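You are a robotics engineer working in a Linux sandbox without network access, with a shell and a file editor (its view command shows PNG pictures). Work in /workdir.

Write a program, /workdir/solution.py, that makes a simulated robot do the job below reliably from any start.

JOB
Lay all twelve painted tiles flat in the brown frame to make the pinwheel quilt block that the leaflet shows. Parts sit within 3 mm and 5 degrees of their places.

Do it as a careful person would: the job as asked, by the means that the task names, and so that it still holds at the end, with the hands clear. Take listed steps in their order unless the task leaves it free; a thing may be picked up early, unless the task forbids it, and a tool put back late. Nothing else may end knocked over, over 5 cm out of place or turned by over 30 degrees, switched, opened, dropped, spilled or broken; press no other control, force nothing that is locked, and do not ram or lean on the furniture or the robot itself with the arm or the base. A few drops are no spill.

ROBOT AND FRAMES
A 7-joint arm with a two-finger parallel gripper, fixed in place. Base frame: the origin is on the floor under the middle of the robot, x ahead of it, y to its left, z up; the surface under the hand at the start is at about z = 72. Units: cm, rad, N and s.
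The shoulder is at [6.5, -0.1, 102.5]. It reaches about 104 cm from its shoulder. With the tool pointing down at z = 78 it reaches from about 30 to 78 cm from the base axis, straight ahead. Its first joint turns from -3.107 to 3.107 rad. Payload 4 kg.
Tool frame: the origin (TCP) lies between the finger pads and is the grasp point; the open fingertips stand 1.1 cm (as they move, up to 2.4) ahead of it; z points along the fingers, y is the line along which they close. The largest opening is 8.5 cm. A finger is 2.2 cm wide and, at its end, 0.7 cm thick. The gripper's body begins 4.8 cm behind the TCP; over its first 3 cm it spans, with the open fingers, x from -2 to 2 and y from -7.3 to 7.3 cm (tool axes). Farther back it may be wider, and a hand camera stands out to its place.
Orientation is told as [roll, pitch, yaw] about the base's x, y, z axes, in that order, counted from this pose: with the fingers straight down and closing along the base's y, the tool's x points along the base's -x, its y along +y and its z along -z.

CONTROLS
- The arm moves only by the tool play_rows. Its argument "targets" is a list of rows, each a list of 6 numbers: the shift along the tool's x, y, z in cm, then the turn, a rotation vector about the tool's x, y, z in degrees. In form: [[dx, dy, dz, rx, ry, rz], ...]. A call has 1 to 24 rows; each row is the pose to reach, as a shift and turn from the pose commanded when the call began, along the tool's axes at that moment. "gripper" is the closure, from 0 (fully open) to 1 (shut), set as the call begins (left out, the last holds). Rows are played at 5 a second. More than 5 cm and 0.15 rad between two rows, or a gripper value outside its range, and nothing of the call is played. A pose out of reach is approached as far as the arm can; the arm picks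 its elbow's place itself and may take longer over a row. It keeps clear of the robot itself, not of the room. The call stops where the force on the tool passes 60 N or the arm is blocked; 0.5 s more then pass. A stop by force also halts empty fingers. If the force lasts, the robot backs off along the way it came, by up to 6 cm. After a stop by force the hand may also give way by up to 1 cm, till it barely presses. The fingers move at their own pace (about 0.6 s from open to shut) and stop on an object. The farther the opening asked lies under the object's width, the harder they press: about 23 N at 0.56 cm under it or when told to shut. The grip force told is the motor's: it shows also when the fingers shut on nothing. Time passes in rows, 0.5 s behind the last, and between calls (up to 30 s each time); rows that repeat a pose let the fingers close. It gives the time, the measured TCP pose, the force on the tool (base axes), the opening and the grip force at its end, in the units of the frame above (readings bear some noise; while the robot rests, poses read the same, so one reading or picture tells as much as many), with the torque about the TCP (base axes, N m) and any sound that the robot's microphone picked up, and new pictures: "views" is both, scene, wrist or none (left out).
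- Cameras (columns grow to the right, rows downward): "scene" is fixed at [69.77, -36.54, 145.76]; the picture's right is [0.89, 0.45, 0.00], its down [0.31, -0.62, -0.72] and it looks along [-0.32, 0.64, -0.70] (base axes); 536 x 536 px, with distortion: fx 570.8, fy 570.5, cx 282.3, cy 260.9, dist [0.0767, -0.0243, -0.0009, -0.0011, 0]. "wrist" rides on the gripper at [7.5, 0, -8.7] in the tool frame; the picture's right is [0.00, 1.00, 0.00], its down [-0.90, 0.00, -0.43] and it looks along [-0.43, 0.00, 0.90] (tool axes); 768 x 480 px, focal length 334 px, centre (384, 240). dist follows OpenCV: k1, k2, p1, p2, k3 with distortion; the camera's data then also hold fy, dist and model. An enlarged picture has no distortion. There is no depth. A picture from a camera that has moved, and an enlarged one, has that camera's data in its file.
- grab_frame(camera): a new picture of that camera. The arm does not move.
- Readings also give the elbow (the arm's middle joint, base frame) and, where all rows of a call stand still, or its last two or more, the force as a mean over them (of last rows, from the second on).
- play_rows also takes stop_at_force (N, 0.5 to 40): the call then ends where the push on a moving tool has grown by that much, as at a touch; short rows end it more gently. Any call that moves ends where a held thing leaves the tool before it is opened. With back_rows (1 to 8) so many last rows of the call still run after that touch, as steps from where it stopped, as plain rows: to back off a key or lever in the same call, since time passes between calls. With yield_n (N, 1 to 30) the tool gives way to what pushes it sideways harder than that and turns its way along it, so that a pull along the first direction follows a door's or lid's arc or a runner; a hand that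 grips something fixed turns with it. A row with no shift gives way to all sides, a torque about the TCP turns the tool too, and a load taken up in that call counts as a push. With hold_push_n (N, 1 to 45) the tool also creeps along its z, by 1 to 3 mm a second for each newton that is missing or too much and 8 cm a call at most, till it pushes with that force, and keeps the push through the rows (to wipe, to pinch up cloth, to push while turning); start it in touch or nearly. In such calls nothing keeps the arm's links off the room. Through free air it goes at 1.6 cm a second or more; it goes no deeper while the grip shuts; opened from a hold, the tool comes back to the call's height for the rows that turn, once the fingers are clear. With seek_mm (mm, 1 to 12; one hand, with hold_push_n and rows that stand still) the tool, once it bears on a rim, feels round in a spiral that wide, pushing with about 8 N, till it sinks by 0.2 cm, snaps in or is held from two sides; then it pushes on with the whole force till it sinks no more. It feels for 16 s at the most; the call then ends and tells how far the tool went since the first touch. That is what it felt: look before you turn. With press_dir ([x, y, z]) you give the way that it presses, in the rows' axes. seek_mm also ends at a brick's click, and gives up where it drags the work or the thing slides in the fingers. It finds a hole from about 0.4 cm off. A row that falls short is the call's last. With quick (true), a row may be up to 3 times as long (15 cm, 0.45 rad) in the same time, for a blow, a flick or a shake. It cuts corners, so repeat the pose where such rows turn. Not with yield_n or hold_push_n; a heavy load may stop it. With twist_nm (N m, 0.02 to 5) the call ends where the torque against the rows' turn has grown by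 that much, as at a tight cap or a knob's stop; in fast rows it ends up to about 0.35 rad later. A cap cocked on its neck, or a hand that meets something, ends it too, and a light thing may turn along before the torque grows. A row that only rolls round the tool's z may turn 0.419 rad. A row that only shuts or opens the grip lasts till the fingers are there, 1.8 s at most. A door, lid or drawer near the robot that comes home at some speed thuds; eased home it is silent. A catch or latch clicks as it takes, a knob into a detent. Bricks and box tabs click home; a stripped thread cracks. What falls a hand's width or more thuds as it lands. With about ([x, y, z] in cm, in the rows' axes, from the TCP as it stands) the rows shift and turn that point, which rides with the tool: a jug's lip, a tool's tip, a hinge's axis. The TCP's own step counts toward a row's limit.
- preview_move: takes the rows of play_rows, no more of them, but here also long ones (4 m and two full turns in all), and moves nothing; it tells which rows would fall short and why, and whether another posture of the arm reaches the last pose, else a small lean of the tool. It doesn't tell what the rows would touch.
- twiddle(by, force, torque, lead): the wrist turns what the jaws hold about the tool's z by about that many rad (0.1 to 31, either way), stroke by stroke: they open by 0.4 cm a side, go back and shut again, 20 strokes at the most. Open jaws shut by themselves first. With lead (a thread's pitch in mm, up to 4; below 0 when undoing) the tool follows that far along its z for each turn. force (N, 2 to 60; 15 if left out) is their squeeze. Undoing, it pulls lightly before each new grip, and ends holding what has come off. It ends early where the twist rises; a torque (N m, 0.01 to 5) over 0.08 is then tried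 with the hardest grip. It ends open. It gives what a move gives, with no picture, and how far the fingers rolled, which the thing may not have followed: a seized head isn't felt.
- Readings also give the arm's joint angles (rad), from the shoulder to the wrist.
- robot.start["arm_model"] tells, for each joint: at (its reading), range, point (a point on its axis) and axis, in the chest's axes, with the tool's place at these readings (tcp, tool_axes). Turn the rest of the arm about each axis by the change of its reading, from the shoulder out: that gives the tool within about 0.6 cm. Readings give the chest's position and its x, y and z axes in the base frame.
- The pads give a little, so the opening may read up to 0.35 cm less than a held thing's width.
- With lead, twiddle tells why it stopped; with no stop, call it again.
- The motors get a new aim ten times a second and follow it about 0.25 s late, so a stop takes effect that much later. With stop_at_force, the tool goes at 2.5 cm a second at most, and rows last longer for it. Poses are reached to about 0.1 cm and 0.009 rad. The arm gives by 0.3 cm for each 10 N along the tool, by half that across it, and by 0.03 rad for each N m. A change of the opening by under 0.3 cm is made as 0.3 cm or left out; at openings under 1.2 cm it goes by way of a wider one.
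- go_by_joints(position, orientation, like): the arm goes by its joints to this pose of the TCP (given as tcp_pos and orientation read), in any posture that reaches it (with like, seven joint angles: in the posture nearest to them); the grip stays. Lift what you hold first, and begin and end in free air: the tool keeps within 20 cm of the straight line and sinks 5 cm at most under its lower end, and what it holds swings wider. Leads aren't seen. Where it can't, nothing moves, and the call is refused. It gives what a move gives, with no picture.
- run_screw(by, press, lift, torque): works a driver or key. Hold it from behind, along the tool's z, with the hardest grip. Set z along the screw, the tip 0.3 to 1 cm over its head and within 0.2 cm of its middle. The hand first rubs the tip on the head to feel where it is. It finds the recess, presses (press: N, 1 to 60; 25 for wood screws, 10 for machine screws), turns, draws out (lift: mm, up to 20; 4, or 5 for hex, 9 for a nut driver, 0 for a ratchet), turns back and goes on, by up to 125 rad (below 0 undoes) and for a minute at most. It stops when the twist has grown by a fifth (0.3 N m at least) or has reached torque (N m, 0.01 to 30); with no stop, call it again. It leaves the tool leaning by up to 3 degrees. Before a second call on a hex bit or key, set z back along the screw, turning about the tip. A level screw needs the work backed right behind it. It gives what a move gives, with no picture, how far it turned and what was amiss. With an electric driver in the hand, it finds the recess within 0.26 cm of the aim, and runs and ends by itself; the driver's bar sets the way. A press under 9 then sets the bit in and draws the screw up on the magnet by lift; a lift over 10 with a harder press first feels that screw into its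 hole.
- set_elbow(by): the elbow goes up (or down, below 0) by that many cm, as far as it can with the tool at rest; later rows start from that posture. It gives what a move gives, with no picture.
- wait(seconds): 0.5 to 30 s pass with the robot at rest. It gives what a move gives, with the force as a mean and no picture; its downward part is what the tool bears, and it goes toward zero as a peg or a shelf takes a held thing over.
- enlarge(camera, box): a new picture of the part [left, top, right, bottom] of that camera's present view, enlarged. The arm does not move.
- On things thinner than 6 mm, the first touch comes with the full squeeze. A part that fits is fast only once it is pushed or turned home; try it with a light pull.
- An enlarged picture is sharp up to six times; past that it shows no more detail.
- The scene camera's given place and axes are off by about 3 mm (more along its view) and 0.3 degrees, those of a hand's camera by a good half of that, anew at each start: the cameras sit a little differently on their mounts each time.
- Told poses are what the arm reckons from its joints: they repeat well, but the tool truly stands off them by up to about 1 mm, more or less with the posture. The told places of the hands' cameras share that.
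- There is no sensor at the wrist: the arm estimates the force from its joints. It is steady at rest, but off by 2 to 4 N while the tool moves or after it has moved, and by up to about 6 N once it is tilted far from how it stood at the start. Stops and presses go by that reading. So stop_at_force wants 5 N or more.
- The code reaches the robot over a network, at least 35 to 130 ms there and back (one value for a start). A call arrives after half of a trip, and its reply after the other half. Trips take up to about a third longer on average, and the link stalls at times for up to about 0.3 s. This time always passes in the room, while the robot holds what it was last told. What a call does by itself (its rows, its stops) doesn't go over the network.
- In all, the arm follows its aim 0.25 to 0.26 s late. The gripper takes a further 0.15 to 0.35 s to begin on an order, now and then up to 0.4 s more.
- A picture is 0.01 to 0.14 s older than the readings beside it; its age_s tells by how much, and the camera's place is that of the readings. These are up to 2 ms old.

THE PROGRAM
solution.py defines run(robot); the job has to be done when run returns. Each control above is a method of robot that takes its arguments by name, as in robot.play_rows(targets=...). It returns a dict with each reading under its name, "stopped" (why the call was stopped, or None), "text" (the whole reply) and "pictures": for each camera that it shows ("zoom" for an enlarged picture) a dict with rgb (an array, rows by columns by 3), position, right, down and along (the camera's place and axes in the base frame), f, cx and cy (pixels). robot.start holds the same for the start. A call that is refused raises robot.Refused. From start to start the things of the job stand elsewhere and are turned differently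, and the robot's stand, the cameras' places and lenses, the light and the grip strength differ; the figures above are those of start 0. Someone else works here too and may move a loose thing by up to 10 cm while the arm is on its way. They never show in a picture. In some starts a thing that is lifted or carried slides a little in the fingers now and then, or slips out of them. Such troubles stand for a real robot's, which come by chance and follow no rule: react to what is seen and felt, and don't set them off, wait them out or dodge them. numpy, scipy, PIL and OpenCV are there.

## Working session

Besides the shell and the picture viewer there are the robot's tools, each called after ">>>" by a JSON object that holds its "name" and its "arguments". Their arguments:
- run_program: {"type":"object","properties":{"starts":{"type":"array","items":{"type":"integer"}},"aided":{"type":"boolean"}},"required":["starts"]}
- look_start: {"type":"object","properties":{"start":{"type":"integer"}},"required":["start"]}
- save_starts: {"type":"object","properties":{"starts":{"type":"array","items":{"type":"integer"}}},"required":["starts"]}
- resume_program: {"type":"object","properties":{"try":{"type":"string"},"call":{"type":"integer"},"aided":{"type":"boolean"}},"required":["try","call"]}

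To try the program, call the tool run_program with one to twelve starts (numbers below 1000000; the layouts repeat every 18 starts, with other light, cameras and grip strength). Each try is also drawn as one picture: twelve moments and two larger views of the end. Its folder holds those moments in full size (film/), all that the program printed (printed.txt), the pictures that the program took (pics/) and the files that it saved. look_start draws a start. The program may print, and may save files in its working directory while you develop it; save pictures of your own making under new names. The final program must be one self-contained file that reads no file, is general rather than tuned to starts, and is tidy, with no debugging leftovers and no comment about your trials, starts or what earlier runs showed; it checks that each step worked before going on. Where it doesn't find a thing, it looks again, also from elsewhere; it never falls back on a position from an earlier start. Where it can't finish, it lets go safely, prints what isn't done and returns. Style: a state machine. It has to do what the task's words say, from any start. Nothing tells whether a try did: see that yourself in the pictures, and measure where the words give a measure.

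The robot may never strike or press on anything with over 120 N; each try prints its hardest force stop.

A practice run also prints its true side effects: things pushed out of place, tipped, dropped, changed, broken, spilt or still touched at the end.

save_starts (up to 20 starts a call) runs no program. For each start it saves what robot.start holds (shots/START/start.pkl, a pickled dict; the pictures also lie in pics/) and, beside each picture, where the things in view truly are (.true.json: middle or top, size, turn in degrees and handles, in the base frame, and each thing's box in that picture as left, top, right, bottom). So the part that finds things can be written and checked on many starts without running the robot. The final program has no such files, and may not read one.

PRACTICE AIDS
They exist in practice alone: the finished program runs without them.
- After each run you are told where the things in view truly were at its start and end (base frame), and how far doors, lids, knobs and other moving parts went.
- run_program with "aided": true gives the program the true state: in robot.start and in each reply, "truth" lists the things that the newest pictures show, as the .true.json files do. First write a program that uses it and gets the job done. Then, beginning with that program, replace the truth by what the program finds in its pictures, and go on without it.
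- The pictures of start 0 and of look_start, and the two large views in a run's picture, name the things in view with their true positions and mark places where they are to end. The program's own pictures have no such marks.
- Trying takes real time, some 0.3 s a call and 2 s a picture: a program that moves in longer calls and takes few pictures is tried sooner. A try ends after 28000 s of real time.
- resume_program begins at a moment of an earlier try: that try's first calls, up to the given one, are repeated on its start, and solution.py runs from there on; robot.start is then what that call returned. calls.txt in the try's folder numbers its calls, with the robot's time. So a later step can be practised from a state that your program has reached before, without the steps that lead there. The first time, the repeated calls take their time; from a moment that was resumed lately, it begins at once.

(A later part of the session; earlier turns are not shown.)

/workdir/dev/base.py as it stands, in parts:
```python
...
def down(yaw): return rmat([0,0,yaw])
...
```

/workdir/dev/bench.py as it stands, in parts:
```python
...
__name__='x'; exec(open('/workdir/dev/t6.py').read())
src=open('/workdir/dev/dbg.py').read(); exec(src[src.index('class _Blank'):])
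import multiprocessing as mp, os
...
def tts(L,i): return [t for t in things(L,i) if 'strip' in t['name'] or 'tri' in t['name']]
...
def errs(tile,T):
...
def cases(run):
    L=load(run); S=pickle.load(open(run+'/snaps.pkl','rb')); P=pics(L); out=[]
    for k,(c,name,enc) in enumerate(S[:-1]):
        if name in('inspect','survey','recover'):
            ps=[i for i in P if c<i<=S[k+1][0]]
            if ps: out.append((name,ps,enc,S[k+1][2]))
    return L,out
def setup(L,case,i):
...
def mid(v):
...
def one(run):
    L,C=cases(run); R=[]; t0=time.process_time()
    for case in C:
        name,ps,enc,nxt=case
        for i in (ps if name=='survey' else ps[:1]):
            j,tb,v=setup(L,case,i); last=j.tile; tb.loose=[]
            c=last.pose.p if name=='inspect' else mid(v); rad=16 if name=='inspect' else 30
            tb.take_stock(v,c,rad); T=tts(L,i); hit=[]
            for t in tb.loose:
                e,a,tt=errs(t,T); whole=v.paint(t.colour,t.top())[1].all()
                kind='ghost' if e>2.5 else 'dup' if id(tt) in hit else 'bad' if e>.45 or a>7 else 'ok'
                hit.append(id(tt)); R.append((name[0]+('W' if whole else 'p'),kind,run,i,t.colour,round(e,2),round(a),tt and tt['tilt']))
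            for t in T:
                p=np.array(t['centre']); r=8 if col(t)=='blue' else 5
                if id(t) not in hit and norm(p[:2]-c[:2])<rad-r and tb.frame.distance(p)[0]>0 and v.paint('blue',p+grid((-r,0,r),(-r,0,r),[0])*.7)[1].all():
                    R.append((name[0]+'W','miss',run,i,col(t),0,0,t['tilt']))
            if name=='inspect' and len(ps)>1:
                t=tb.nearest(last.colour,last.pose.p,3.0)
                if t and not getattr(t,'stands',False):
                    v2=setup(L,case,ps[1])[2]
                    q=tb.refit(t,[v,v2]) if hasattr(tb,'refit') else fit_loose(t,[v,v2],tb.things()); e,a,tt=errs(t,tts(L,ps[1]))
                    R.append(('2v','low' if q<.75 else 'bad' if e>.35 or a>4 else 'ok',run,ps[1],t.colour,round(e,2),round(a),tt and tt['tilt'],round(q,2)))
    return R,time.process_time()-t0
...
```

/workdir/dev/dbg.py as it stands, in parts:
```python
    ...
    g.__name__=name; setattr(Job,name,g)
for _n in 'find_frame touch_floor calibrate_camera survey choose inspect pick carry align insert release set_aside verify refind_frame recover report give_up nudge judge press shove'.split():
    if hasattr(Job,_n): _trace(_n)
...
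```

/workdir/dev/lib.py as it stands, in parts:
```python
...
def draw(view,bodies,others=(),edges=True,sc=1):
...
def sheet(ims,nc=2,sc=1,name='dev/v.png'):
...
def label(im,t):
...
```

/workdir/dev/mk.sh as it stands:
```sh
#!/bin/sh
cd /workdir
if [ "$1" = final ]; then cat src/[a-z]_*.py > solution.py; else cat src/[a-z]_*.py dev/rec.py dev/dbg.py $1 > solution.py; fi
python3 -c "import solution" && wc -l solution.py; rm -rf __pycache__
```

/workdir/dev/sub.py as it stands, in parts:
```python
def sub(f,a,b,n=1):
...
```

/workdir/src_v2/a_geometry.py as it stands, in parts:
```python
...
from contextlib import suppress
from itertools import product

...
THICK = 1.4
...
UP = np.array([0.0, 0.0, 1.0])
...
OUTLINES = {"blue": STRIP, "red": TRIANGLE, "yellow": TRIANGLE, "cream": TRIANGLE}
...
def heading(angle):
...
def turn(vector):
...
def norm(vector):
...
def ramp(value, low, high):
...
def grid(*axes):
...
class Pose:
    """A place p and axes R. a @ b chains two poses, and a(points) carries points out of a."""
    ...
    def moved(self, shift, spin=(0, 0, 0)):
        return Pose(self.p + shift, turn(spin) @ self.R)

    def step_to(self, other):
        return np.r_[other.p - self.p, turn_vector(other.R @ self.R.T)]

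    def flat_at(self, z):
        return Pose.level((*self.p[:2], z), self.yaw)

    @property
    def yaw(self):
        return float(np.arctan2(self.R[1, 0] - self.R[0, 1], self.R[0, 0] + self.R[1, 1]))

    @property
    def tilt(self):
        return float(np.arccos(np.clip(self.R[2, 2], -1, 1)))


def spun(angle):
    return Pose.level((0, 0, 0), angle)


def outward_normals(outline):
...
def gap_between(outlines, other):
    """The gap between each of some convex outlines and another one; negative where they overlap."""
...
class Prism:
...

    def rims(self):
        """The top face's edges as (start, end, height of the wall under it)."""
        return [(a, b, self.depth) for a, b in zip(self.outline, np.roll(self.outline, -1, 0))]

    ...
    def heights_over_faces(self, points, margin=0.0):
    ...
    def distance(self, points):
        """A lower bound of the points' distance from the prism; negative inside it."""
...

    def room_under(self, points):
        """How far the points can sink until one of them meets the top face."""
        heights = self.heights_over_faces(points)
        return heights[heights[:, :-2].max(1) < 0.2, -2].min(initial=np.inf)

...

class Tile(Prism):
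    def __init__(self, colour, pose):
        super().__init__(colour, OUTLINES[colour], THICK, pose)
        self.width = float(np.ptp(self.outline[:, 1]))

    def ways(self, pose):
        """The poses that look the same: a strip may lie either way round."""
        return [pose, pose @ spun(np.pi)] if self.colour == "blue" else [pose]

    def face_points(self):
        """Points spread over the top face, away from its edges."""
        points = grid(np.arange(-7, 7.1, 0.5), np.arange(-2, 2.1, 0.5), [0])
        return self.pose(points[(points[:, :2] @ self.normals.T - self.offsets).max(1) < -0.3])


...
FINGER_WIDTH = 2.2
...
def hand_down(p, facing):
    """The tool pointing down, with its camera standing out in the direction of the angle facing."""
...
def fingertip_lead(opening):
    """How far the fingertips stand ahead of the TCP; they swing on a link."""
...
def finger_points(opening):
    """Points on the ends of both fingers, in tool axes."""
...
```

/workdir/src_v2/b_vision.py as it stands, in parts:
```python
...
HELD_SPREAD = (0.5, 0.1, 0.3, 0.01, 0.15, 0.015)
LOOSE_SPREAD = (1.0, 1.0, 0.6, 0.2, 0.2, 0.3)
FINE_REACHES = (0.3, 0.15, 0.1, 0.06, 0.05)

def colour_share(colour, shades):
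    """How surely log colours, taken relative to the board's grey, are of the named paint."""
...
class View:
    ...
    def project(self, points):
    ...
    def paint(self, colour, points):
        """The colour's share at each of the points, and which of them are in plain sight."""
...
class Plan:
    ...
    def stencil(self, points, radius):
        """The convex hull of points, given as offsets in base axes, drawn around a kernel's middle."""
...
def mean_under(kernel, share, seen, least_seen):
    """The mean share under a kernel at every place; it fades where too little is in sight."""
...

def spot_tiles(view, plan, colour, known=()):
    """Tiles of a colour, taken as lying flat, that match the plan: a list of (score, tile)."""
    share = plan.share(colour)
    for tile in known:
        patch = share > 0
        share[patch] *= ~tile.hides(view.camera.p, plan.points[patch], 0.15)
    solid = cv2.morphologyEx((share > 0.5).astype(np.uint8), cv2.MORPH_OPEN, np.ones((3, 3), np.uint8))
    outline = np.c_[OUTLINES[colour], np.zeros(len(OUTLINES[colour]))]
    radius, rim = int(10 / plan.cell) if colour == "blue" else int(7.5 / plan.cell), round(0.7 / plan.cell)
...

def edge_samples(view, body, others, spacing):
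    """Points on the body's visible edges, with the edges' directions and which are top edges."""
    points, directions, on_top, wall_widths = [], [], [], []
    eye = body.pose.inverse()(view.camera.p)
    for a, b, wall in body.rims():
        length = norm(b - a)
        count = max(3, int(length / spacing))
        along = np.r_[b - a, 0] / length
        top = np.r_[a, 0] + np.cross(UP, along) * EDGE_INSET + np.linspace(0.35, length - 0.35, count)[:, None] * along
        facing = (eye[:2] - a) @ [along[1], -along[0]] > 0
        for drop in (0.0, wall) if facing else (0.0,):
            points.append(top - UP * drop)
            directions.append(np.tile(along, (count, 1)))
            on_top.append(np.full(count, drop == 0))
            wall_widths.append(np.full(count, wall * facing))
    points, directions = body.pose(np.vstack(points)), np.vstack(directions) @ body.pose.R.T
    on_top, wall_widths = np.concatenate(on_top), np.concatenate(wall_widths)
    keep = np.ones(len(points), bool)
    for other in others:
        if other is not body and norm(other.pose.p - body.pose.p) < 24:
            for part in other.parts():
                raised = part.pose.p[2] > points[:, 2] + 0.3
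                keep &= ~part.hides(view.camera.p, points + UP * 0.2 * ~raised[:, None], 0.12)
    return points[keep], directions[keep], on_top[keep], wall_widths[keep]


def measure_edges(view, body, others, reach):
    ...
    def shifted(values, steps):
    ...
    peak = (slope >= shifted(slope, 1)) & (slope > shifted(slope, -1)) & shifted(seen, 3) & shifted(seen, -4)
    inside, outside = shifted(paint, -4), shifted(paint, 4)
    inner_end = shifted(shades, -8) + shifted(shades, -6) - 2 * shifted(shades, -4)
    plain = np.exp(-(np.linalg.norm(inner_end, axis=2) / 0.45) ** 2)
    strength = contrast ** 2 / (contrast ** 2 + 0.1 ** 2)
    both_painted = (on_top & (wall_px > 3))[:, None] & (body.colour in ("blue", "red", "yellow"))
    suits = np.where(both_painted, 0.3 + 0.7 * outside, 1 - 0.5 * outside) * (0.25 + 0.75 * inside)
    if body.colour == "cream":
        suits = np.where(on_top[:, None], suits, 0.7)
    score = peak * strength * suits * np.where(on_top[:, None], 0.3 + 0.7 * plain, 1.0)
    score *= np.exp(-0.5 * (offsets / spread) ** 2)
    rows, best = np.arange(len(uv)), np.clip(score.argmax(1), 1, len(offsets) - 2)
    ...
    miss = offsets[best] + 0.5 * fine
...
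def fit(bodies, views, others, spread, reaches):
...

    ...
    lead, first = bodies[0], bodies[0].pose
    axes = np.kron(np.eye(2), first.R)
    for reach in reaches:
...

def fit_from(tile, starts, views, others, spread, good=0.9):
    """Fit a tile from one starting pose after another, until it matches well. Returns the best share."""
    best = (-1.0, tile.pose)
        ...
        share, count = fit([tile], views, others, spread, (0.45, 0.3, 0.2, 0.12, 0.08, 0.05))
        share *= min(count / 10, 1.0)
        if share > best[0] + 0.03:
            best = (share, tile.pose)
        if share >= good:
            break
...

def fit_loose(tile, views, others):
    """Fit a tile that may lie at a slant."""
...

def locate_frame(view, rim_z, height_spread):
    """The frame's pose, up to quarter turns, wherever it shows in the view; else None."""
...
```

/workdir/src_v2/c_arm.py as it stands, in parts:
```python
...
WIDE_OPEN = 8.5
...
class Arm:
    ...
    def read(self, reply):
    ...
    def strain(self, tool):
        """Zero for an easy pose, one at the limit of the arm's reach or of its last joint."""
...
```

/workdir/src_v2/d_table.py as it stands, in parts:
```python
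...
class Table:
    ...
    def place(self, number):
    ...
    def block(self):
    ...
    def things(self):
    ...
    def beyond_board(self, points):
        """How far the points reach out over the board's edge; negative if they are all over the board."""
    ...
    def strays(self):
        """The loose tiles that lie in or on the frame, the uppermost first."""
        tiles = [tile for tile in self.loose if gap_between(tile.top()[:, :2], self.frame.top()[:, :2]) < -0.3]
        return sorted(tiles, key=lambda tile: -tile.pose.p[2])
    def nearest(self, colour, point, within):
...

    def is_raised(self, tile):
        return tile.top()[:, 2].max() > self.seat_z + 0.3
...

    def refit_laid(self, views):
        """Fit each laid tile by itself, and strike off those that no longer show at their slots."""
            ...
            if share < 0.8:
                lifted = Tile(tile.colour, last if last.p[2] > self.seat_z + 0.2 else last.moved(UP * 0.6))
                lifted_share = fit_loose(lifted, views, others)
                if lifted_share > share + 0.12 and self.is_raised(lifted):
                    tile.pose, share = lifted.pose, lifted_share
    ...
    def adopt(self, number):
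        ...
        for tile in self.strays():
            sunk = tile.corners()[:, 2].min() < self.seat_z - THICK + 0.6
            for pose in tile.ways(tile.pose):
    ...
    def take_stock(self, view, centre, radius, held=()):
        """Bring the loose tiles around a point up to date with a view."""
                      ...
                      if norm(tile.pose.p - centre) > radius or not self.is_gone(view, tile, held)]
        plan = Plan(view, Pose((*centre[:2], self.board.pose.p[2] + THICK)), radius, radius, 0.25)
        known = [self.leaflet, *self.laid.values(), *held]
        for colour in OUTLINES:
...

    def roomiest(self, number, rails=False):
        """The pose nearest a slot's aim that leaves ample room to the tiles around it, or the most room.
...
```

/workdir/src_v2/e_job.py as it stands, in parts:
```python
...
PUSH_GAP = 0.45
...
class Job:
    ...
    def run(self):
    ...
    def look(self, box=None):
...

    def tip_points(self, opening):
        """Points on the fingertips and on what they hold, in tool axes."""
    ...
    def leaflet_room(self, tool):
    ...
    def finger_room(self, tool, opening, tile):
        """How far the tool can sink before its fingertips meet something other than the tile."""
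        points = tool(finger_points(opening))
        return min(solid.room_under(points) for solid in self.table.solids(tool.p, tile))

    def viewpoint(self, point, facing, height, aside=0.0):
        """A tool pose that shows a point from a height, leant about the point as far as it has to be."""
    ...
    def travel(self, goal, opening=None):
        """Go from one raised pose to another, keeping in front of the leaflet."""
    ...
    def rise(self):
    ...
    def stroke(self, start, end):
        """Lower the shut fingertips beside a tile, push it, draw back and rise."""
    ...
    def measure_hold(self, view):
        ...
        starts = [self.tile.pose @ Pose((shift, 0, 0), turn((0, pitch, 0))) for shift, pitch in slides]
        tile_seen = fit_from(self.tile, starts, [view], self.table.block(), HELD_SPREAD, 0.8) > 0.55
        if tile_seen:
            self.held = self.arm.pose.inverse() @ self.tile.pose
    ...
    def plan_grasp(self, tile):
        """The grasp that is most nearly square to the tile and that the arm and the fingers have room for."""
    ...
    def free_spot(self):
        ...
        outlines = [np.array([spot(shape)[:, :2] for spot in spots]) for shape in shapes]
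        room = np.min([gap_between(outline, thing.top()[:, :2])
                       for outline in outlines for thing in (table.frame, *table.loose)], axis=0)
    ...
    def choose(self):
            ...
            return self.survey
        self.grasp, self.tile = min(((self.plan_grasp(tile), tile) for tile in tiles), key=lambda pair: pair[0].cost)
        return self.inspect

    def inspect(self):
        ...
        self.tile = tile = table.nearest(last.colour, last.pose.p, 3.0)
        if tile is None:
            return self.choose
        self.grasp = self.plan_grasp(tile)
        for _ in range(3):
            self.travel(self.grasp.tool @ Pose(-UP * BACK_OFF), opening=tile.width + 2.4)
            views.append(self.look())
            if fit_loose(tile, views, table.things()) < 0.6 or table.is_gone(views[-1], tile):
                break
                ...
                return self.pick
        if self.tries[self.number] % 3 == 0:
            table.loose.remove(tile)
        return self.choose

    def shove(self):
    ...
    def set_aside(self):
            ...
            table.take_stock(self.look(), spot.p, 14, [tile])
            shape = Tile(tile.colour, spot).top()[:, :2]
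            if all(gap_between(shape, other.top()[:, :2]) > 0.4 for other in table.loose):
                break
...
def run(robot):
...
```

```bash
cd /workdir && cat > dev/p1.py <<'E'
exec(open('dev/sub.py').read())
A,B,D,J='src/a_geometry.py','src/b_vision.py','src/d_table.py','src/e_job.py'
s=open(A).read(); a=s.index('    def room_under(self'); b=s.index('class Tile(Prism)')
s=s[:a]+'''    def entries(self, starts, ends, margin):
        """The share of the way from each start to its end at which the prism begins; infinite if it is missed."""
        start, end = self.heights_over_faces(starts, margin), self.heights_over_faces(ends, margin)
        rate = end - start
        rate[np.abs(rate) < 1e-9] = 1e-9
        crossing = -start / rate
        enter = np.where(rate < 0, crossing, 0.0).max(1)
        leave = np.where(rate > 0, crossing, 1.0).min(1)
        return np.where(enter < leave, enter, np.inf)

    def hides(self, eye, points, margin=0.0):
        return self.entries(eye, points, margin) < 1

    def room_under(self, points, margin):
        """How far each point can sink until it meets the prism, taken as wider by the margin."""
        return self.entries(points + UP * 10, points - UP * 30, margin) * 40 - 10 + margin


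'''+s[b:]
open(A,'w').write(s)
sub(A,'''    def ways(self, pose):''','''    @property
    def stands(self):
        return self.pose.tilt > 0.7

    def middle(self):
        return self.corners().mean(0)

    def turned(self, spin):
        """The pose after a turn about the tile's middle."""
        return Pose(self.middle(), turn(spin)) @ Pose(self.pose.p - self.middle(), self.pose.R)

    def ways(self, pose):''')
s=open(B).read(); a=s.index('def spot_tiles('); b=s.index('def edge_samples(')
s=s[:a]+'''def stances(colour, standing):
    """A tile in all the ways it can lie, or stand on a side, on a floor one thickness under the origin."""
    sides = outward_normals(OUTLINES[colour])[::2 if colour == "blue" else 1]
    tips = [np.cross((*side, 0), -UP) * np.pi / 2 for side in sides] if standing else [np.zeros(3)]
    yaws = np.radians(np.arange(0, 180, 3) if colour == "blue" else np.arange(0, 360, 6))
    for tip, yaw in product(tips, yaws):
        tile = Tile(colour, spun(yaw) @ Pose(R=turn(tip)))
        yield Tile(colour, tile.pose.moved(-UP * (THICK + tile.corners()[:, 2].min())))


def spot_tiles(view, plan, colour, standing, known):
    """Tiles of a colour that match the plan, apart from the known things: a list of (score, tile)."""
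    share = plan.share(colour)
    for thing in known:
        patch = share > 0
        share[patch] *= ~thing.hides(view.camera.p, plan.points[patch], 0.15)
    solid = cv2.morphologyEx((share > 0.5).astype(np.uint8), cv2.MORPH_OPEN, np.ones((3, 3), np.uint8))
    radius, rim = int(10 / plan.cell) if colour == "blue" else int(7.5 / plan.cell), round(0.7 / plan.cell)
    found = []
    for left, top, width, height, area in cv2.connectedComponentsWithStats(solid)[2][1:]:
        if not 5 < area * plan.cell ** 2 < 260:
            continue
        window = np.s_[max(top - 3 * rim, 0):top + height + 3 * rim, max(left - 3 * rim, 0):left + width + 3 * rim]
        part, seen, points = share[window].copy(), plan.seen[window].astype(np.float32), plan.points[window]
        ray = plan.points[top + height // 2, left + width // 2] - view.camera.p
        stencils = []
        for tile in stances(colour, standing):
            if tile.pose.R[:, 2] @ ray < 0:
                shadow = tile.corners() - ray * tile.corners()[:, 2:] / (ray[2] + tile.corners()[:, 2:])
                body = plan.stencil(shadow, radius)
                around = cv2.dilate(body, np.ones((2 * rim + 1,) * 2, np.uint8)) - body
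                bright = plan.stencil(tile.top(), radius) if colour == "cream" and not standing else body
                stencils.append((tile.pose, bright, around))
        while part.sum() * plan.cell ** 2 > 5:
            scores = np.array([mean_under(body, part, seen, 0.75) - mean_under(around, part, seen, 0.5)
                               for _, body, around in stencils])
            index, *at = np.unravel_index(scores.argmax(), scores.shape)
            if scores.max() < 0.5:
                break
            tile = Tile(colour, stencils[index][0].moved(points[tuple(at)]))
            found.append((float(scores.max()), tile))
            part *= ~tile.hides(view.camera.p, points.reshape(-1, 3), 0.3).reshape(part.shape)
    return found


def resting(tile, eye, solids):
    """The pose in which a level tile, slid along the line of sight, comes to rest on the solids."""
    corners, middle = tile.corners(), tile.middle()
    sole = corners[corners[:, 2] < corners[:, 2].min() + 0.3]
    points = np.linspace(sole[:, None], sole[None], 15).reshape(-1, 3)
    room = np.min([solid.room_under(points, -0.15) for solid in solids], axis=0)
    slopes = grid(*[np.sinh(np.linspace(-2.5, 2.5, 41)) / 10] * 2)
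    drops = (room + slopes @ (points - middle)[:, :2].T).min(1)
    slope, ray = slopes[drops.argmax()], middle - eye
    return tile.turned(np.arctan((slope[1], -slope[0], 0))).moved(-ray * drops.max() / ray[2])


'''+s[b:]
a=s.index('def fit_loose('); b=s.index('def locate_frame(')
s=s[:a]+s[b:]
open(B,'w').write(s)
sub(D,'''    def refit_laid(self, views):''','''    def refit(self, tile, views, held=()):
        """Fit a tile that may be at a slant, first as it would rest on what is under it. Returns the share."""
        axes = tile.pose.R
        level = Tile(tile.colour, tile.pose if tile.stands else tile.turned(np.cross(axes[:, 2], UP)))
        eye, solids = views[-1].camera.p, self.solids(tile.pose.p, tile)
        under = [solid for solid in solids if solid not in self.twins(tile)]
        starts = [resting(level, eye, under), tile.pose]
        level.pose = starts[0]
        starts += [level.turned(axes @ slant) for slant in ((0.22, 0, 0), (-0.22, 0, 0), (0, 0.2, 0), (0, -0.2, 0))]
        return fit_from(tile, starts, views, self.block() + list(held), LOOSE_SPREAD)

    def refit_laid(self, views):''')
sub(D,'''                lifted = Tile(tile.colour, last if last.p[2] > self.seat_z + 0.2 else last.moved(UP * 0.6))
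                lifted_share = fit_loose(lifted, views, others)
''','''                lifted = Tile(tile.colour, last.flat_at(self.seat_z + 0.6))
                starts = [last, lifted.pose] + [lifted.turned(last.R @ slant) for slant in SLANTS]
                lifted_share = fit_from(lifted, starts, views, others, LOOSE_SPREAD)
''')
sub(D,"((0.22, 0, 0), (-0.22, 0, 0), (0, 0.2, 0), (0, -0.2, 0))]","SLANTS]")
sub(B,"FINE_REACHES =","SLANTS = ((0.22, 0, 0), (-0.22, 0, 0), (0, 0.2, 0), (0, -0.2, 0))\nFINE_REACHES =")
sub(D,'''    def is_raised(self''','''    def twins(self, tile):
        """The loose tiles of a tile's colour that take up the same place."""
        return [old for old in self.loose if old.colour == tile.colour
                and np.median(old.distance(np.linspace(tile.corners(), tile.middle(), 4).reshape(-1, 3))) < 0.9]

    def is_raised(self''')
s=open(D).read(); a=s.index('        known = [self.leaflet'); b=s.index('    def roomiest(')
s=s[:a]+'''        known, shares = [self.leaflet, *self.laid.values(), *held], {}
        for standing, colour in product((False, True), OUTLINES):
            for score, tile in spot_tiles(view, plan, colour, standing, known):
                share = shares[tile] = self.refit(tile, [view], held)
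                twins, whole = self.twins(tile), view.paint(colour, tile.top())[1].all()
                if score + share < 1.3 or tile.stands and (share < 0.75 or not whole):
                    continue
                if share > 0.8:
                    known.append(tile)
                if all(whole and share > shares.get(twin, 0) + 0.1 for twin in twins):
                    self.loose = [old for old in self.loose if old not in twins] + [tile]

'''+s[b:]
open(D,'w').write(s)
sub(J,"min(solid.room_under(points) for","min(solid.room_under(points, 0.2).min() for")
sub(J,"fit_loose(tile, views, table.things()) < 0.6","table.refit(tile, views) < 0.6")
E
python3 dev/p1.py && time OMP_NUM_THREADS=1 python3 dev/bench.py 2v,iW 'runs/01[45]_*'
```

```text
[(('2v', 'low'), 6), (('2v', 'ok'), 139), (('iW', 'bad'), 12), (('iW', 'ghost'), 8), (('iW', 'miss'), 12), (('iW', 'ok'), 204), (('ip', 'bad'), 16), (('ip', 'ghost'), 8), (('ip', 'ok'), 34), (('rW', 'bad'), 2), (('rW', 'miss'), 12), (('rW', 'ok'), 19), (('rp', 'bad'), 1), (('rp', 'ghost'), 1), (('rp', 'ok'), 8), (('sW', 'bad'), 21), (('sW', 'dup'), 3), (('sW', 'miss'), 52), (('sW', 'ok'), 300), (('sp', 'bad'), 9), (('sp', 'dup'), 1), (('sp', 'ghost'), 29), (('sp', 'ok'), 39)] cpu 420
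iW bad 015_1:146 b 0.51 0 90 | iW bad 015_1:152 b 0.52 1 90 | iW bad 015_1:162 b 1.69 84 90 | 2v low 015_1:164 b 0.39 80 90 0.61 | 2v low 015_1:172 b 0.44 42 90 0.64 | 2v low 015_1:176 b 0.91 69 90 0.49 | 2v low 015_1:180 b 1.37 59 90 0.48 | iW bad 015_1:196 b 0.49 0 90 | iW bad 015_1:226 b 0.53 0 90 | iW bad 015_1:232 b 0.47 0 90 | iW bad 015_2:75 c 0.69 1 13 | iW bad 015_2:207 c 0.88 4 13 | iW ghost 015_3:52 y 3.31 102 0 | iW ghost 015_3:74 b 3.84 2 0 | iW bad 015_3:96 y 1.21 11 0 | iW miss 015_3:135 b 0 0 0 | iW miss 015_3:135 b 0 0 0 | iW miss 015_3:139 b 0 0 0 | iW miss 015_3:139 b 0 0 0 | iW bad 015_3:143 c 0.69 3 8 | iW miss 015_3:143 b 0 0 0 | iW miss 015_3:143 b 0 0 0 | iW ghost 015_4:30 r 3.37 2 0 | iW miss 015_4:178 b 0 0 0 | iW miss 015_4:178 r 0 0 0 | iW miss 015_4:205 r 0 0 0 | iW miss 015_4:205 b 0 0 0 | iW miss 015_4:219 b 0 0 0 | 2v low 015_6:54 b 5.99 1 0 0.59 | iW ghost 015_6:150 y 3.16 1 0 | iW bad 015_6:298 c 1.69 0 8 | iW bad 015_7:30 b 0.51 2 0 | iW ghost 015_7:96 c 2.74 23 0 | 2v low 015_7:98 b 6.71 1 0 0.59 | iW ghost 015_7:124 c 32.02 98 0 | iW ghost 015_7:212 c 3.12 1 0 | iW miss 015_8:333 b 0 0 0 | iW ghost 015_9:74 c 3.23 1 0
real	4m27.850s
user	7m0.150s
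sys	0m0.413s
```

```bash
cd /workdir && cat > dev/bview.py <<'E'
exec(open('/workdir/dev/bench.py').read())
ims=[]; cache={}
for a in sys.argv[1:]:
    r,i=a.split(':'); i=int(i); run='runs/'+r.replace('_','_start')
    if run not in cache: cache={run:cases(run)}
    L,C=cache[run]; case=[c for c in C if i in c[1]][0]; name=case[0]
    j,tb,v=setup(L,case,i); last=j.tile; tb.loose=[]
    c=last.pose.p if name=='inspect' else mid(v); tb.take_stock(v,c,16 if name=='inspect' else 30)
    im=draw(v,tb.loose,tb.block())
    for t in tb.loose:
        e,an,tt=errs(t,tts(L,i)); uv=v.project(t.pose.p)
        if e>.4 or an>7: cv2.putText(im,f'{t.colour[0]} e{e:.1f} t{np.degrees(t.pose.tilt):.0f} z{t.pose.p[2]:.1f}',(int(np.clip(uv[0],0,600)),int(np.clip(uv[1],40,460))),0,.6,(255,255,0),2)
    ims.append(label(im[:400],a))
sheet(ims,2,1 if len(ims)<5 else .9)
E
python3 dev/bview.py 015_1:162 015_2:207 015_3:52 015_3:74 015_3:96 015_4:30 015_6:150 015_7:124
```

```text
(no output)
```

View /workdir/dev/v.png

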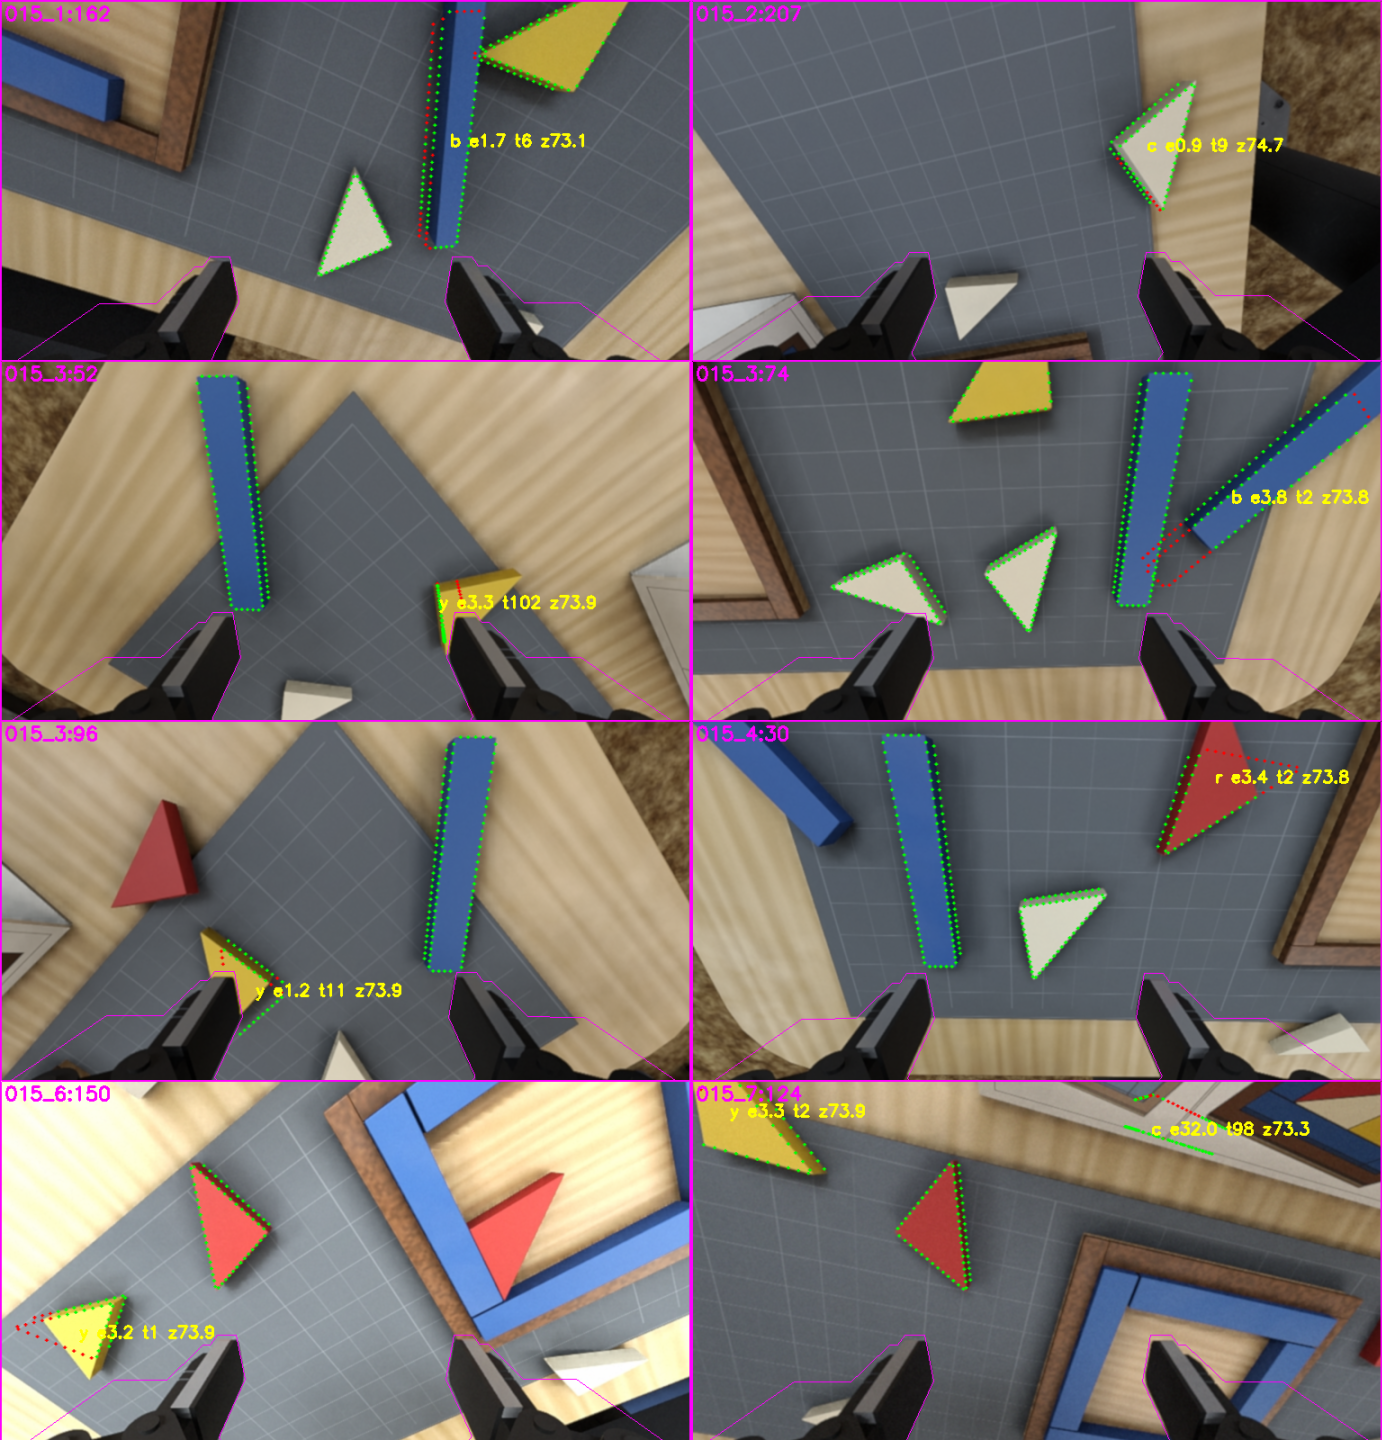

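```bash
cd /workdir && cat > dev/p2.py <<'E'
exec(open('dev/sub.py').read())
A,B,D,J='src/a_geometry.py','src/b_vision.py','src/d_table.py','src/e_job.py'
sub('dev/bench.py','tb.frame.distance(p)[0]>0','tb.frame.distance(p*[1,1,0]+[0,0,73.5])[0]>0')
sub(B,'''        suits = np.where(on_top[:, None], suits, 0.7)
''','''        bare = colour_share("grey", shades)
        suits = np.where(on_top[:, None], suits, 0.7 - 0.5 * shifted(bare, -4))
        suits *= 1 - 0.7 * shifted(bare, 4) * (on_top & (wall_px > 4))[:, None]
''')
sub(B,'''def fit_from(tile, starts, views, others, spread, good=0.9):
    """Fit a tile from one starting pose after another, until it matches well. Returns the best share."""''',
'''def fit_from(tile, starts, views, others, spread, good=0.9, supports=()):
    """Fit a tile from one starting pose after another, until it matches well. Returns the best share.

    A pose counts less the farther it floats over the supports or sinks into them.
    """''')
sub(B,'''        share *= min(count / 10, 1.0)
''','''        share *= min(count / 10, 1.0)
        if supports:
            share -= 0.4 * ramp(abs(room_over(supports, tile.sole()).min()), 0.3, 1.3)
''')
sub(B,'''    corners, middle = tile.corners(), tile.middle()
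    sole = corners[corners[:, 2] < corners[:, 2].min() + 0.3]
    points = np.linspace(sole[:, None], sole[None], 15).reshape(-1, 3)
    room = np.min([solid.room_under(points, -0.15) for solid in solids], axis=0)
''','''    points, middle = tile.sole(), tile.middle()
''')
sub(B,"(room + slopes @","(room_over(solids, points) + slopes @")
sub(A,'''    def turned(self''','''    def sole(self):
        """Points along the edges of the face that is turned down."""
        corners = self.corners()
        low = corners[corners[:, 2].argsort()[:4]] if self.stands else corners[len(self.outline):]
        return np.linspace(low[:, None], low[None], 15).reshape(-1, 3)

    def turned(self''')
sub(A,'''class Tile(Prism):''','''def room_over(solids, points, margin=-0.15):
    return np.min([solid.room_under(points, margin) for solid in solids], axis=0)


class Tile(Prism):''')
sub(J,'''        points = tool(finger_points(opening))
        return min(solid.room_under(points, 0.2).min() for solid in self.table.solids(tool.p, tile))''','''        return room_over(self.table.solids(tool.p, tile), tool(finger_points(opening)), 0.2).min()''')
sub(D,"self.block() + list(held), LOOSE_SPREAD)","self.block() + list(held), LOOSE_SPREAD, supports=under)")
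sub(D,"radius, radius, 0.25)","radius + 7, radius + 7, 0.25)")
sub(D,'''                share = shares[tile] = self.refit(tile, [view], held)
                twins, whole = self.twins(tile), view.paint(colour, tile.top())[1].all()
                if score + share < 1.3 or tile.stands and (share < 0.75 or not whole):
''','''                if norm((tile.pose.p - centre)[:2]) > radius:
                    continue
                share = shares[tile] = self.refit(tile, [view], held)
                around = tile.corners()[:, None] + grid((-0.7, 0.7), (-0.7, 0.7), [0])
                twins, whole = self.twins(tile), view.paint(colour, around)[1].all()
                if score + share < 1.3 or tile.stands and (share < 0.8 or not whole):
''')
sub('dev/bench.py',"whole=v.paint(t.colour,t.top())[1].all()","whole=v.paint(t.colour,t.corners()[:,None]+grid((-.7,.7),(-.7,.7),[0]))[1].all()")
sub('dev/bench.py',"'bad' if e>.45 or a>7","'bad' if e>.6 or a>7")
E
python3 dev/p2.py && time OMP_NUM_THREADS=1 python3 dev/bench.py 2v,iW,rW,sW 'runs/01[45]_*'
```

```text
[(('2v', 'low'), 5), (('2v', 'ok'), 139), (('iW', 'bad'), 1), (('iW', 'miss'), 4), (('iW', 'ok'), 152), (('ip', 'bad'), 14), (('ip', 'ghost'), 6), (('ip', 'ok'), 86), (('rW', 'miss'), 2), (('rW', 'ok'), 19), (('rp', 'ghost'), 1), (('rp', 'ok'), 8), (('sW', 'bad'), 8), (('sW', 'dup'), 1), (('sW', 'ok'), 297), (('sp', 'bad'), 5), (('sp', 'dup'), 1), (('sp', 'ghost'), 23), (('sp', 'ok'), 56)] cpu 507
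rW miss 015_1:107 y 0 0 0 | rW miss 015_1:124 b 0 0 90 | sW bad 015_1:130 y 0.67 2 0 | sW bad 015_1:138 b 0.26 74 90 | iW miss 015_1:146 b 0 0 90 | iW miss 015_1:152 b 0 0 90 | 2v low 015_1:180 b 0.44 52 90 0.5 | sW bad 015_1:186 b 0.71 0 90 | sW bad 015_1:188 b 0.38 82 90 | sW bad 015_1:190 b 0.18 64 90 | sW bad 015_1:190 y 1.3 25 0 | 2v low 015_1:198 b 0.4 43 90 0.65 | iW miss 015_1:206 b 0 0 90 | iW miss 015_1:226 b 0 0 90 | 2v low 015_1:234 b 0.5 86 90 0.5 | iW bad 015_2:75 c 0.68 1 13 | sW bad 015_6:26 c 0.6 7 0 | 2v low 015_6:54 b 5.99 1 0 0.59 | sW dup 015_6:400 c 0.14 0 8 | sW bad 015_7:20 b 0.45 7 0 | 2v low 015_7:98 b 6.71 1 0 0.59
real	5m18.510s
user	8m27.605s
sys	0m0.503s
```

```bash
cd /workdir && cat > dev/p3.py <<'E'
exec(open('dev/sub.py').read())
A,B,D,J='src/a_geometry.py','src/b_vision.py','src/d_table.py','src/e_job.py'
s=open(D).read(); a=s.index('    def refit(self'); b=s.index('    def refit_laid(')
s=s[:a]+'''    def refit(self, tile, views, held=()):
        """Fit a loose tile as it would rest on what is under it; else at any slant, which counts for less."""
        last, others, twins = tile.pose, self.block() + list(held), self.twins(tile)
        under = [solid for solid in self.solids(last.p, tile) if solid not in twins]
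        level = Tile(tile.colour, last if tile.stands else tile.turned(np.cross(last.R[:, 2], UP)))
        free = Tile(tile.colour, resting(level, views[-1].camera.p, under))
        share = fit_from(tile, [free.pose], views, others, RESTING_SPREAD)
        if share < 0.9:
            starts = [tile.pose, last] + [free.turned(last.R @ slant) for slant in SLANTS]
            free_share = fit_from(free, starts, views, others, LOOSE_SPREAD, supports=under) - 0.1
            if free_share > share:
                tile.pose, share = free.pose, free_share
        return share

'''+s[b:]
open(D,'w').write(s)
sub(B,"LOOSE_SPREAD = (","RESTING_SPREAD = (1.0, 1.0, 0.05, 0.005, 0.005, 0.3)\nLOOSE_SPREAD = (")
sub(D,"if share > 0.8:\n                    known","if share > 0.9:\n                    known")
sub(D,"shares.get(twin, 0) + 0.1","shares.get(twin, 0) + 0.05")
sub(D,"if score + share < 1.3 or","if score + share < 1.25 or")
# the spreads hold along the level axes of a tile that stands
sub(B,"axes = np.kron(np.eye(2), first.R)","axes = np.kron(np.eye(2), first.R if first.tilt < 0.7 else np.eye(3))")
sub(B,"def stances(colour, standing):","@lru_cache(maxsize=None)\ndef stances(colour, standing):")
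sub(B,'''    for tip, yaw in product(tips, yaws):
        tile = Tile(colour, spun(yaw) @ Pose(R=turn(tip)))
        yield Tile(colour, tile.pose.moved(-UP * (THICK + tile.corners()[:, 2].min())))
''','''    tiles = [Tile(colour, spun(yaw) @ Pose(R=turn(tip))) for tip, yaw in product(tips, yaws)]
    return [Tile(colour, tile.pose.moved(-UP * (THICK + tile.corners()[:, 2].min()))) for tile in tiles]
''')
sub(A,"from itertools import","from functools import lru_cache\nfrom itertools import")
E
python3 dev/p3.py && cat > dev/t22.py <<'E'
exec(open('/workdir/dev/bench.py').read())
import cProfile,pstats
L,C=cases('runs/015_start6'); case=C[0]
def f():
    for i in case[1]:
        j,tb,v=setup(L,case,i); tb.loose=[]; tb.take_stock(v,mid(v),30)
cProfile.run('f()','/tmp/prof'); pstats.Stats('/tmp/prof').sort_stats('cumtime').print_stats(16)
E
OMP_NUM_THREADS=1 python3 dev/t22.py | cut -c1-130 | tail -20
```

```text
   ncalls  tottime  percall  cumtime  percall filename:lineno(function)
        1    0.000    0.000   36.154   36.154 {built-in method builtins.exec}
        1    0.001    0.001   36.154   36.154 <string>:1(<module>)
        1    0.001    0.001   36.153   36.153 /workdir/dev/t22.py:4(f)
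        5    0.004    0.001   36.077    7.215 /workdir/src/d_table.py:135(take_stock)
       40    0.176    0.004   29.360    0.734 /workdir/src/b_vision.py:177(spot_tiles)
    24780    0.092    0.000   27.642    0.001 /workdir/src/b_vision.py:117(mean_under)
    49560   27.473    0.001   27.473    0.001 {filter2D}
       88    0.003    0.000    6.652    0.076 /workdir/src/d_table.py:86(refit)
      163    0.005    0.000    6.360    0.039 /workdir/src/b_vision.py:335(fit_from)
      483    0.091    0.000    5.987    0.012 /workdir/src/b_vision.py:313(fit)
     2894    0.659    0.000    4.914    0.002 /workdir/src/b_vision.py:247(measure_edges)
     2894    0.326    0.000    2.209    0.001 /workdir/src/b_vision.py:221(edge_samples)
    27507    0.090    0.000    1.049    0.000 /workdir/src/a_geometry.py:134(corners)
     9542    0.165    0.000    1.006    0.000 /workdir/src/a_geometry.py:153(entries)
    57654    0.069    0.000    0.869    0.000 /workdir/src/a_geometry.py:131(top)
```

```bash
cd /workdir && cat > dev/p4.py <<'E'
exec(open('dev/sub.py').read())
A,B,D,J='src/a_geometry.py','src/b_vision.py','src/d_table.py','src/e_job.py'
sub(B,"if not 5 < area * plan.cell ** 2 < 260:","if not 5 < area * plan.cell ** 2 < (70 if standing else 260):")
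sub(J,'''        tile_seen = fit_from(self.tile, starts, [view], self.table.block(), HELD_SPREAD, 0.8) > 0.55
''','''        needed = max(0.88 - 0.04 * self.tries[self.number], 0.6)
        tile_seen = fit_from(self.tile, starts, [view], self.table.block(), HELD_SPREAD) > needed
''')
sub(J,'''        self.grasp, self.tile = min(((self.plan_grasp(tile), tile) for tile in tiles), key=lambda pair: pair[0].cost)
        return self.inspect
''','''        plans = [(self.plan_grasp(tile), tile) for tile in tiles if not tile.stands]
        self.grasp, self.tile = min(plans, key=lambda plan: plan[0].cost, default=(None, tiles[0]))
        return self.inspect if plans else self.topple
''')
sub(J,'''        if tile is None:
            return self.choose
        self.grasp = self.plan_grasp(tile)
''','''        if tile is None or tile.stands:
            return self.choose
        self.grasp = self.plan_grasp(tile)
''')
sub(J,"table.refit(tile, views) < 0.6 or","table.refit(tile, views) < max(0.75 - 0.02 * self.tries[self.number], 0.55) or")
sub(J,'''        if self.tries[self.number] % 3 == 0:
            table.loose.remove(tile)
        return self.choose
''','''        self.look_again(tile)
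        return self.choose

    def topple(self):
        """Tip over a tile that stands on a side, to where it has the most room to fall."""
        table, arm = self.table, self.arm
        self.tile = tile = self.look_again(self.tile)
        if tile is None or not tile.stands:
            return self.choose
        middle, corners = tile.middle(), tile.corners()
        contact = middle + UP * (0.65 * (corners[:, 2].max() - middle[2]) + fingertip_lead(0))
        across, options = np.arctan2(tile.pose.R[1, 2], tile.pose.R[0, 2]), []
        for way, flip in product((across, across + np.pi), (0, np.pi)):
            reach = ((middle - corners) @ heading(way)).max() + FINGER_WIDTH / 2 + PUSH_GAP
            start, end = (hand_down(contact + heading(way) * step, way + flip) for step in (-reach, 0.7))
            fallen = np.vstack([tile.sole() + heading(way) * step + UP * 0.4 for step in (1, 2, 3)])
            clash = np.mean([solid.distance(fallen) < 0 for solid in table.solids(middle, tile)], axis=1).sum()
            trouble = max(arm.strain(start), arm.strain(end), 2 - self.leaflet_room(end), 2 - self.leaflet_room(start),
                          1 - self.finger_room(start, 0, tile))
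            options.append((max(trouble, 0.9) + clash + 0.1 * max(table.beyond_board(fallen), 0), start, end))
        self.stroke(*min(options, key=lambda option: option[0])[1:])
        self.look_again(tile)
        return self.verify if table.frame.distance(middle)[0] < 6 else self.choose
''')
sub(J,'''    def tip_points(self''','''    def look_again(self, tile):
        """Forget a loose tile and look for it from higher up, from another side each time. Returns it if found."""
        table, point = self.table, tile.middle()
        self.tries["look"] += 1
        self.rise()
        table.loose.remove(tile)
        facing, aside = self.up + 1.5 * np.sin(2 * self.tries["look"]), 7 * (-1) ** self.tries["look"]
        self.travel(self.viewpoint(point, facing, 27, aside), opening=WIDE_OPEN)
        table.take_stock(self.look(), point, 20)
        return table.nearest(tile.colour, point, 6.0)

    def tip_points(self''')
sub('dev/dbg.py',"press shove'.split()","press shove topple'.split()")
sub('dev/bench.py',"if name in('inspect','survey','recover'):","if name in('inspect','survey','recover','topple'):")
E
python3 dev/p4.py && time OMP_NUM_THREADS=1 python3 dev/bench.py 2v,iW,rW,sW 'runs/01[45]_*'
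```

```text
[(('2v', 'low'), 4), (('2v', 'ok'), 139), (('iW', 'miss'), 5), (('iW', 'ok'), 154), (('ip', 'bad'), 12), (('ip', 'ghost'), 7), (('ip', 'ok'), 86), (('rW', 'miss'), 2), (('rW', 'ok'), 19), (('rp', 'ghost'), 1), (('rp', 'ok'), 8), (('sW', 'bad'), 4), (('sW', 'dup'), 2), (('sW', 'ok'), 300), (('sp', 'bad'), 4), (('sp', 'dup'), 1), (('sp', 'ghost'), 18), (('sp', 'ok'), 57)] cpu 505
rW miss 015_1:107 y 0 0 0 | rW miss 015_1:124 b 0 0 90 | sW bad 015_1:130 y 0.65 1 0 | sW dup 015_1:130 c 0.05 0 0 | iW miss 015_1:146 b 0 0 90 | iW miss 015_1:152 b 0 0 90 | 2v low 015_1:176 b 0.4 79 90 0.37 | sW bad 015_1:190 y 1.3 25 0 | 2v low 015_1:198 b 0.37 79 90 0.4 | iW miss 015_1:206 b 0 0 90 | iW miss 015_1:226 b 0 0 90 | iW miss 015_1:232 b 0 0 90 | sW bad 015_6:26 c 0.61 7 0 | 2v low 015_6:54 b 6.0 0 0 0.59 | sW dup 015_6:400 c 0.14 0 8 | sW bad 015_7:20 b 0.46 7 0 | 2v low 015_7:98 b 6.69 0 0 0.59
real	5m8.323s
user	8m25.714s
sys	0m0.503s
```

```bash
cd /workdir && cat > dev/p5.py <<'E'
exec(open('dev/sub.py').read())
A,B,D,J='src/a_geometry.py','src/b_vision.py','src/d_table.py','src/e_job.py'
sub(A,'''    def rims(self):
        """The top''','''    def footprint(self):
        return cv2.convexHull(self.corners()[:, :2].astype(np.float32))[:, 0].astype(float)

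    def rims(self):
        """The top''')
sub(D,"gap_between(tile.top()[:, :2], self.frame.top()[:, :2])","gap_between(tile.footprint(), self.frame.footprint())")
sub(D,"sunk = tile.corners()[:, 2].min() < self.seat_z - THICK + 0.6","sunk = not tile.stands and tile.corners()[:, 2].min() < self.seat_z - THICK + 0.6")
sub(J,"gap_between(outline, thing.top()[:, :2])","gap_between(outline, thing.footprint())")
sub(J,"Tile(tile.colour, spot).top()[:, :2]","Tile(tile.colour, spot).footprint()")
sub(J,"gap_between(shape, other.top()[:, :2])","gap_between(shape, other.footprint())")
E
python3 dev/p5.py && python3 - <<'E'
exec(open('dev/lib.py').read())
a=Tile('red',Pose.level((0,0,0),.3)); b=Tile('blue',Pose.level((0,6,0),.1))
print(gap_between(a.footprint(),b.footprint()),gap_between(a.top()[:,:2],b.top()[:,:2]))
E
python3 dev/resume.py runs/015_start1 128
```

```text
2.756481107595355 2.7564811724144427
1696 solution.py
(128, 'judge') -> judge
```

>>> {"name": "resume_program", "arguments": {"try": "015_start1", "call": 128, "aided": true}}

```text
start 1: the program ran to its end; ended at 725 s after 325 calls; force stops 0; side effects: none; picture: runs/017_start1/film.png
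truly, at the start (base frame, cm): border strip middle [46.0, 35.0, 73.3], turned 72.0 degrees; red triangle tile middle [44.6, 22.1, 73.3], turned 103.0 degrees; cream triangle tile middle [42.0, -12.1, 73.3], turned 52.0 degrees; border strip middle [42.0, -31.7, 73.3], turned -2.0 degrees; yellow triangle tile middle [50.4, -22.4, 73.3], turned 5.0 degrees; cream triangle tile middle [31.6, 31.5, 73.3], turned 32.0 degrees; border strip middle [34.8, -21.9, 73.3], turned 4.0 degrees; red triangle tile middle [52.7, -11.8, 73.3], turned 110.0 degrees; cream triangle tile middle [28.0, 17.1, 73.3], turned 116.0 degrees; border strip middle [38.0, 48.4, 73.1], turned -178.0 degrees; yellow triangle tile middle [53.5, 33.8, 73.3], turned 89.0 degrees; cream triangle tile middle [30.0, -32.7, 73.3], turned 94.0 degrees; block frame middle [44.5, 3.5, 73.3], turned -90.0 degrees; quilt project board middle [42.5, 3.5, 72.3], turned -90.0 degrees; quilt block leaflet middle [69.2, 6.8, 85.3], turned -91.0 degrees
truly, at the end (base frame, cm): border strip middle [37.2, 4.8, 74.1], turned 90.0 degrees; red triangle tile middle [41.6, 6.6, 74.1], turned -180.0 degrees; cream triangle tile middle [41.5, 0.4, 74.1], turned 90.0 degrees; border strip middle [43.3, -3.8, 74.1], turned 0.0 degrees; yellow triangle tile middle [47.6, 6.4, 74.1], turned 90.0 degrees; cream triangle tile middle [47.6, 6.6, 74.1], turned -89.0 degrees; border strip middle [45.8, 10.8, 74.1], turned 0.0 degrees; red triangle tile middle [47.4, 0.4, 74.1], turned 0.0 degrees; cream triangle tile middle [41.4, 6.5, 74.1], turned 0.0 degrees; border strip middle [51.8, 2.2, 74.1], turned -90.0 degrees; yellow triangle tile middle [41.4, 0.6, 74.1], turned -90.0 degrees; cream triangle tile middle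 [47.5, 0.5, 74.1], turned -179.0 degrees; block frame middle [44.5, 3.5, 73.3], turned -90.0 degrees; quilt project board middle [42.5, 3.5, 72.3], turned -90.0 degrees; quilt block leaflet middle [69.2, 6.8, 85.3], turned -91.0 degrees
cpu 143 {'play_rows': 759, 'grab_frame': 115}
All twelve tiles lie in their places.
```

```bash
cd /workdir && python3 dev/sum.py runs/017_start1; python3 dev/t21.py runs/017_start1 | sed 's/np.float64//g'; dev/mk.sh
```

```text
017_start1 n 12 worst 0.14 | 1:choose>survey 1:survey>verify 17:choose>topple 17:topple>choose 20:choose>survey 20:survey>verify 34:choose>topple [39]touch 34:topple>choose 49:pick>choose [61]slip 58:pick 62:recover>choose 66:choose>topple [71]touch 66:topple>choose 77:inspect>shove 81:shove>choose 87:choose>topple [92]touch 87:topple>choose 98:choose>topple 98:topple>choose 101:choose>survey 101:survey>verify 117:choose>topple 117:topple>choose
017_start1 w [(4.17, (4.17), 4.17), (2.32, (2.32), 2.32)] q {'b': (1.0), 'r': (1.0), 'y': (1.0), 'c': (1.0)} 
1693 solution.py
```

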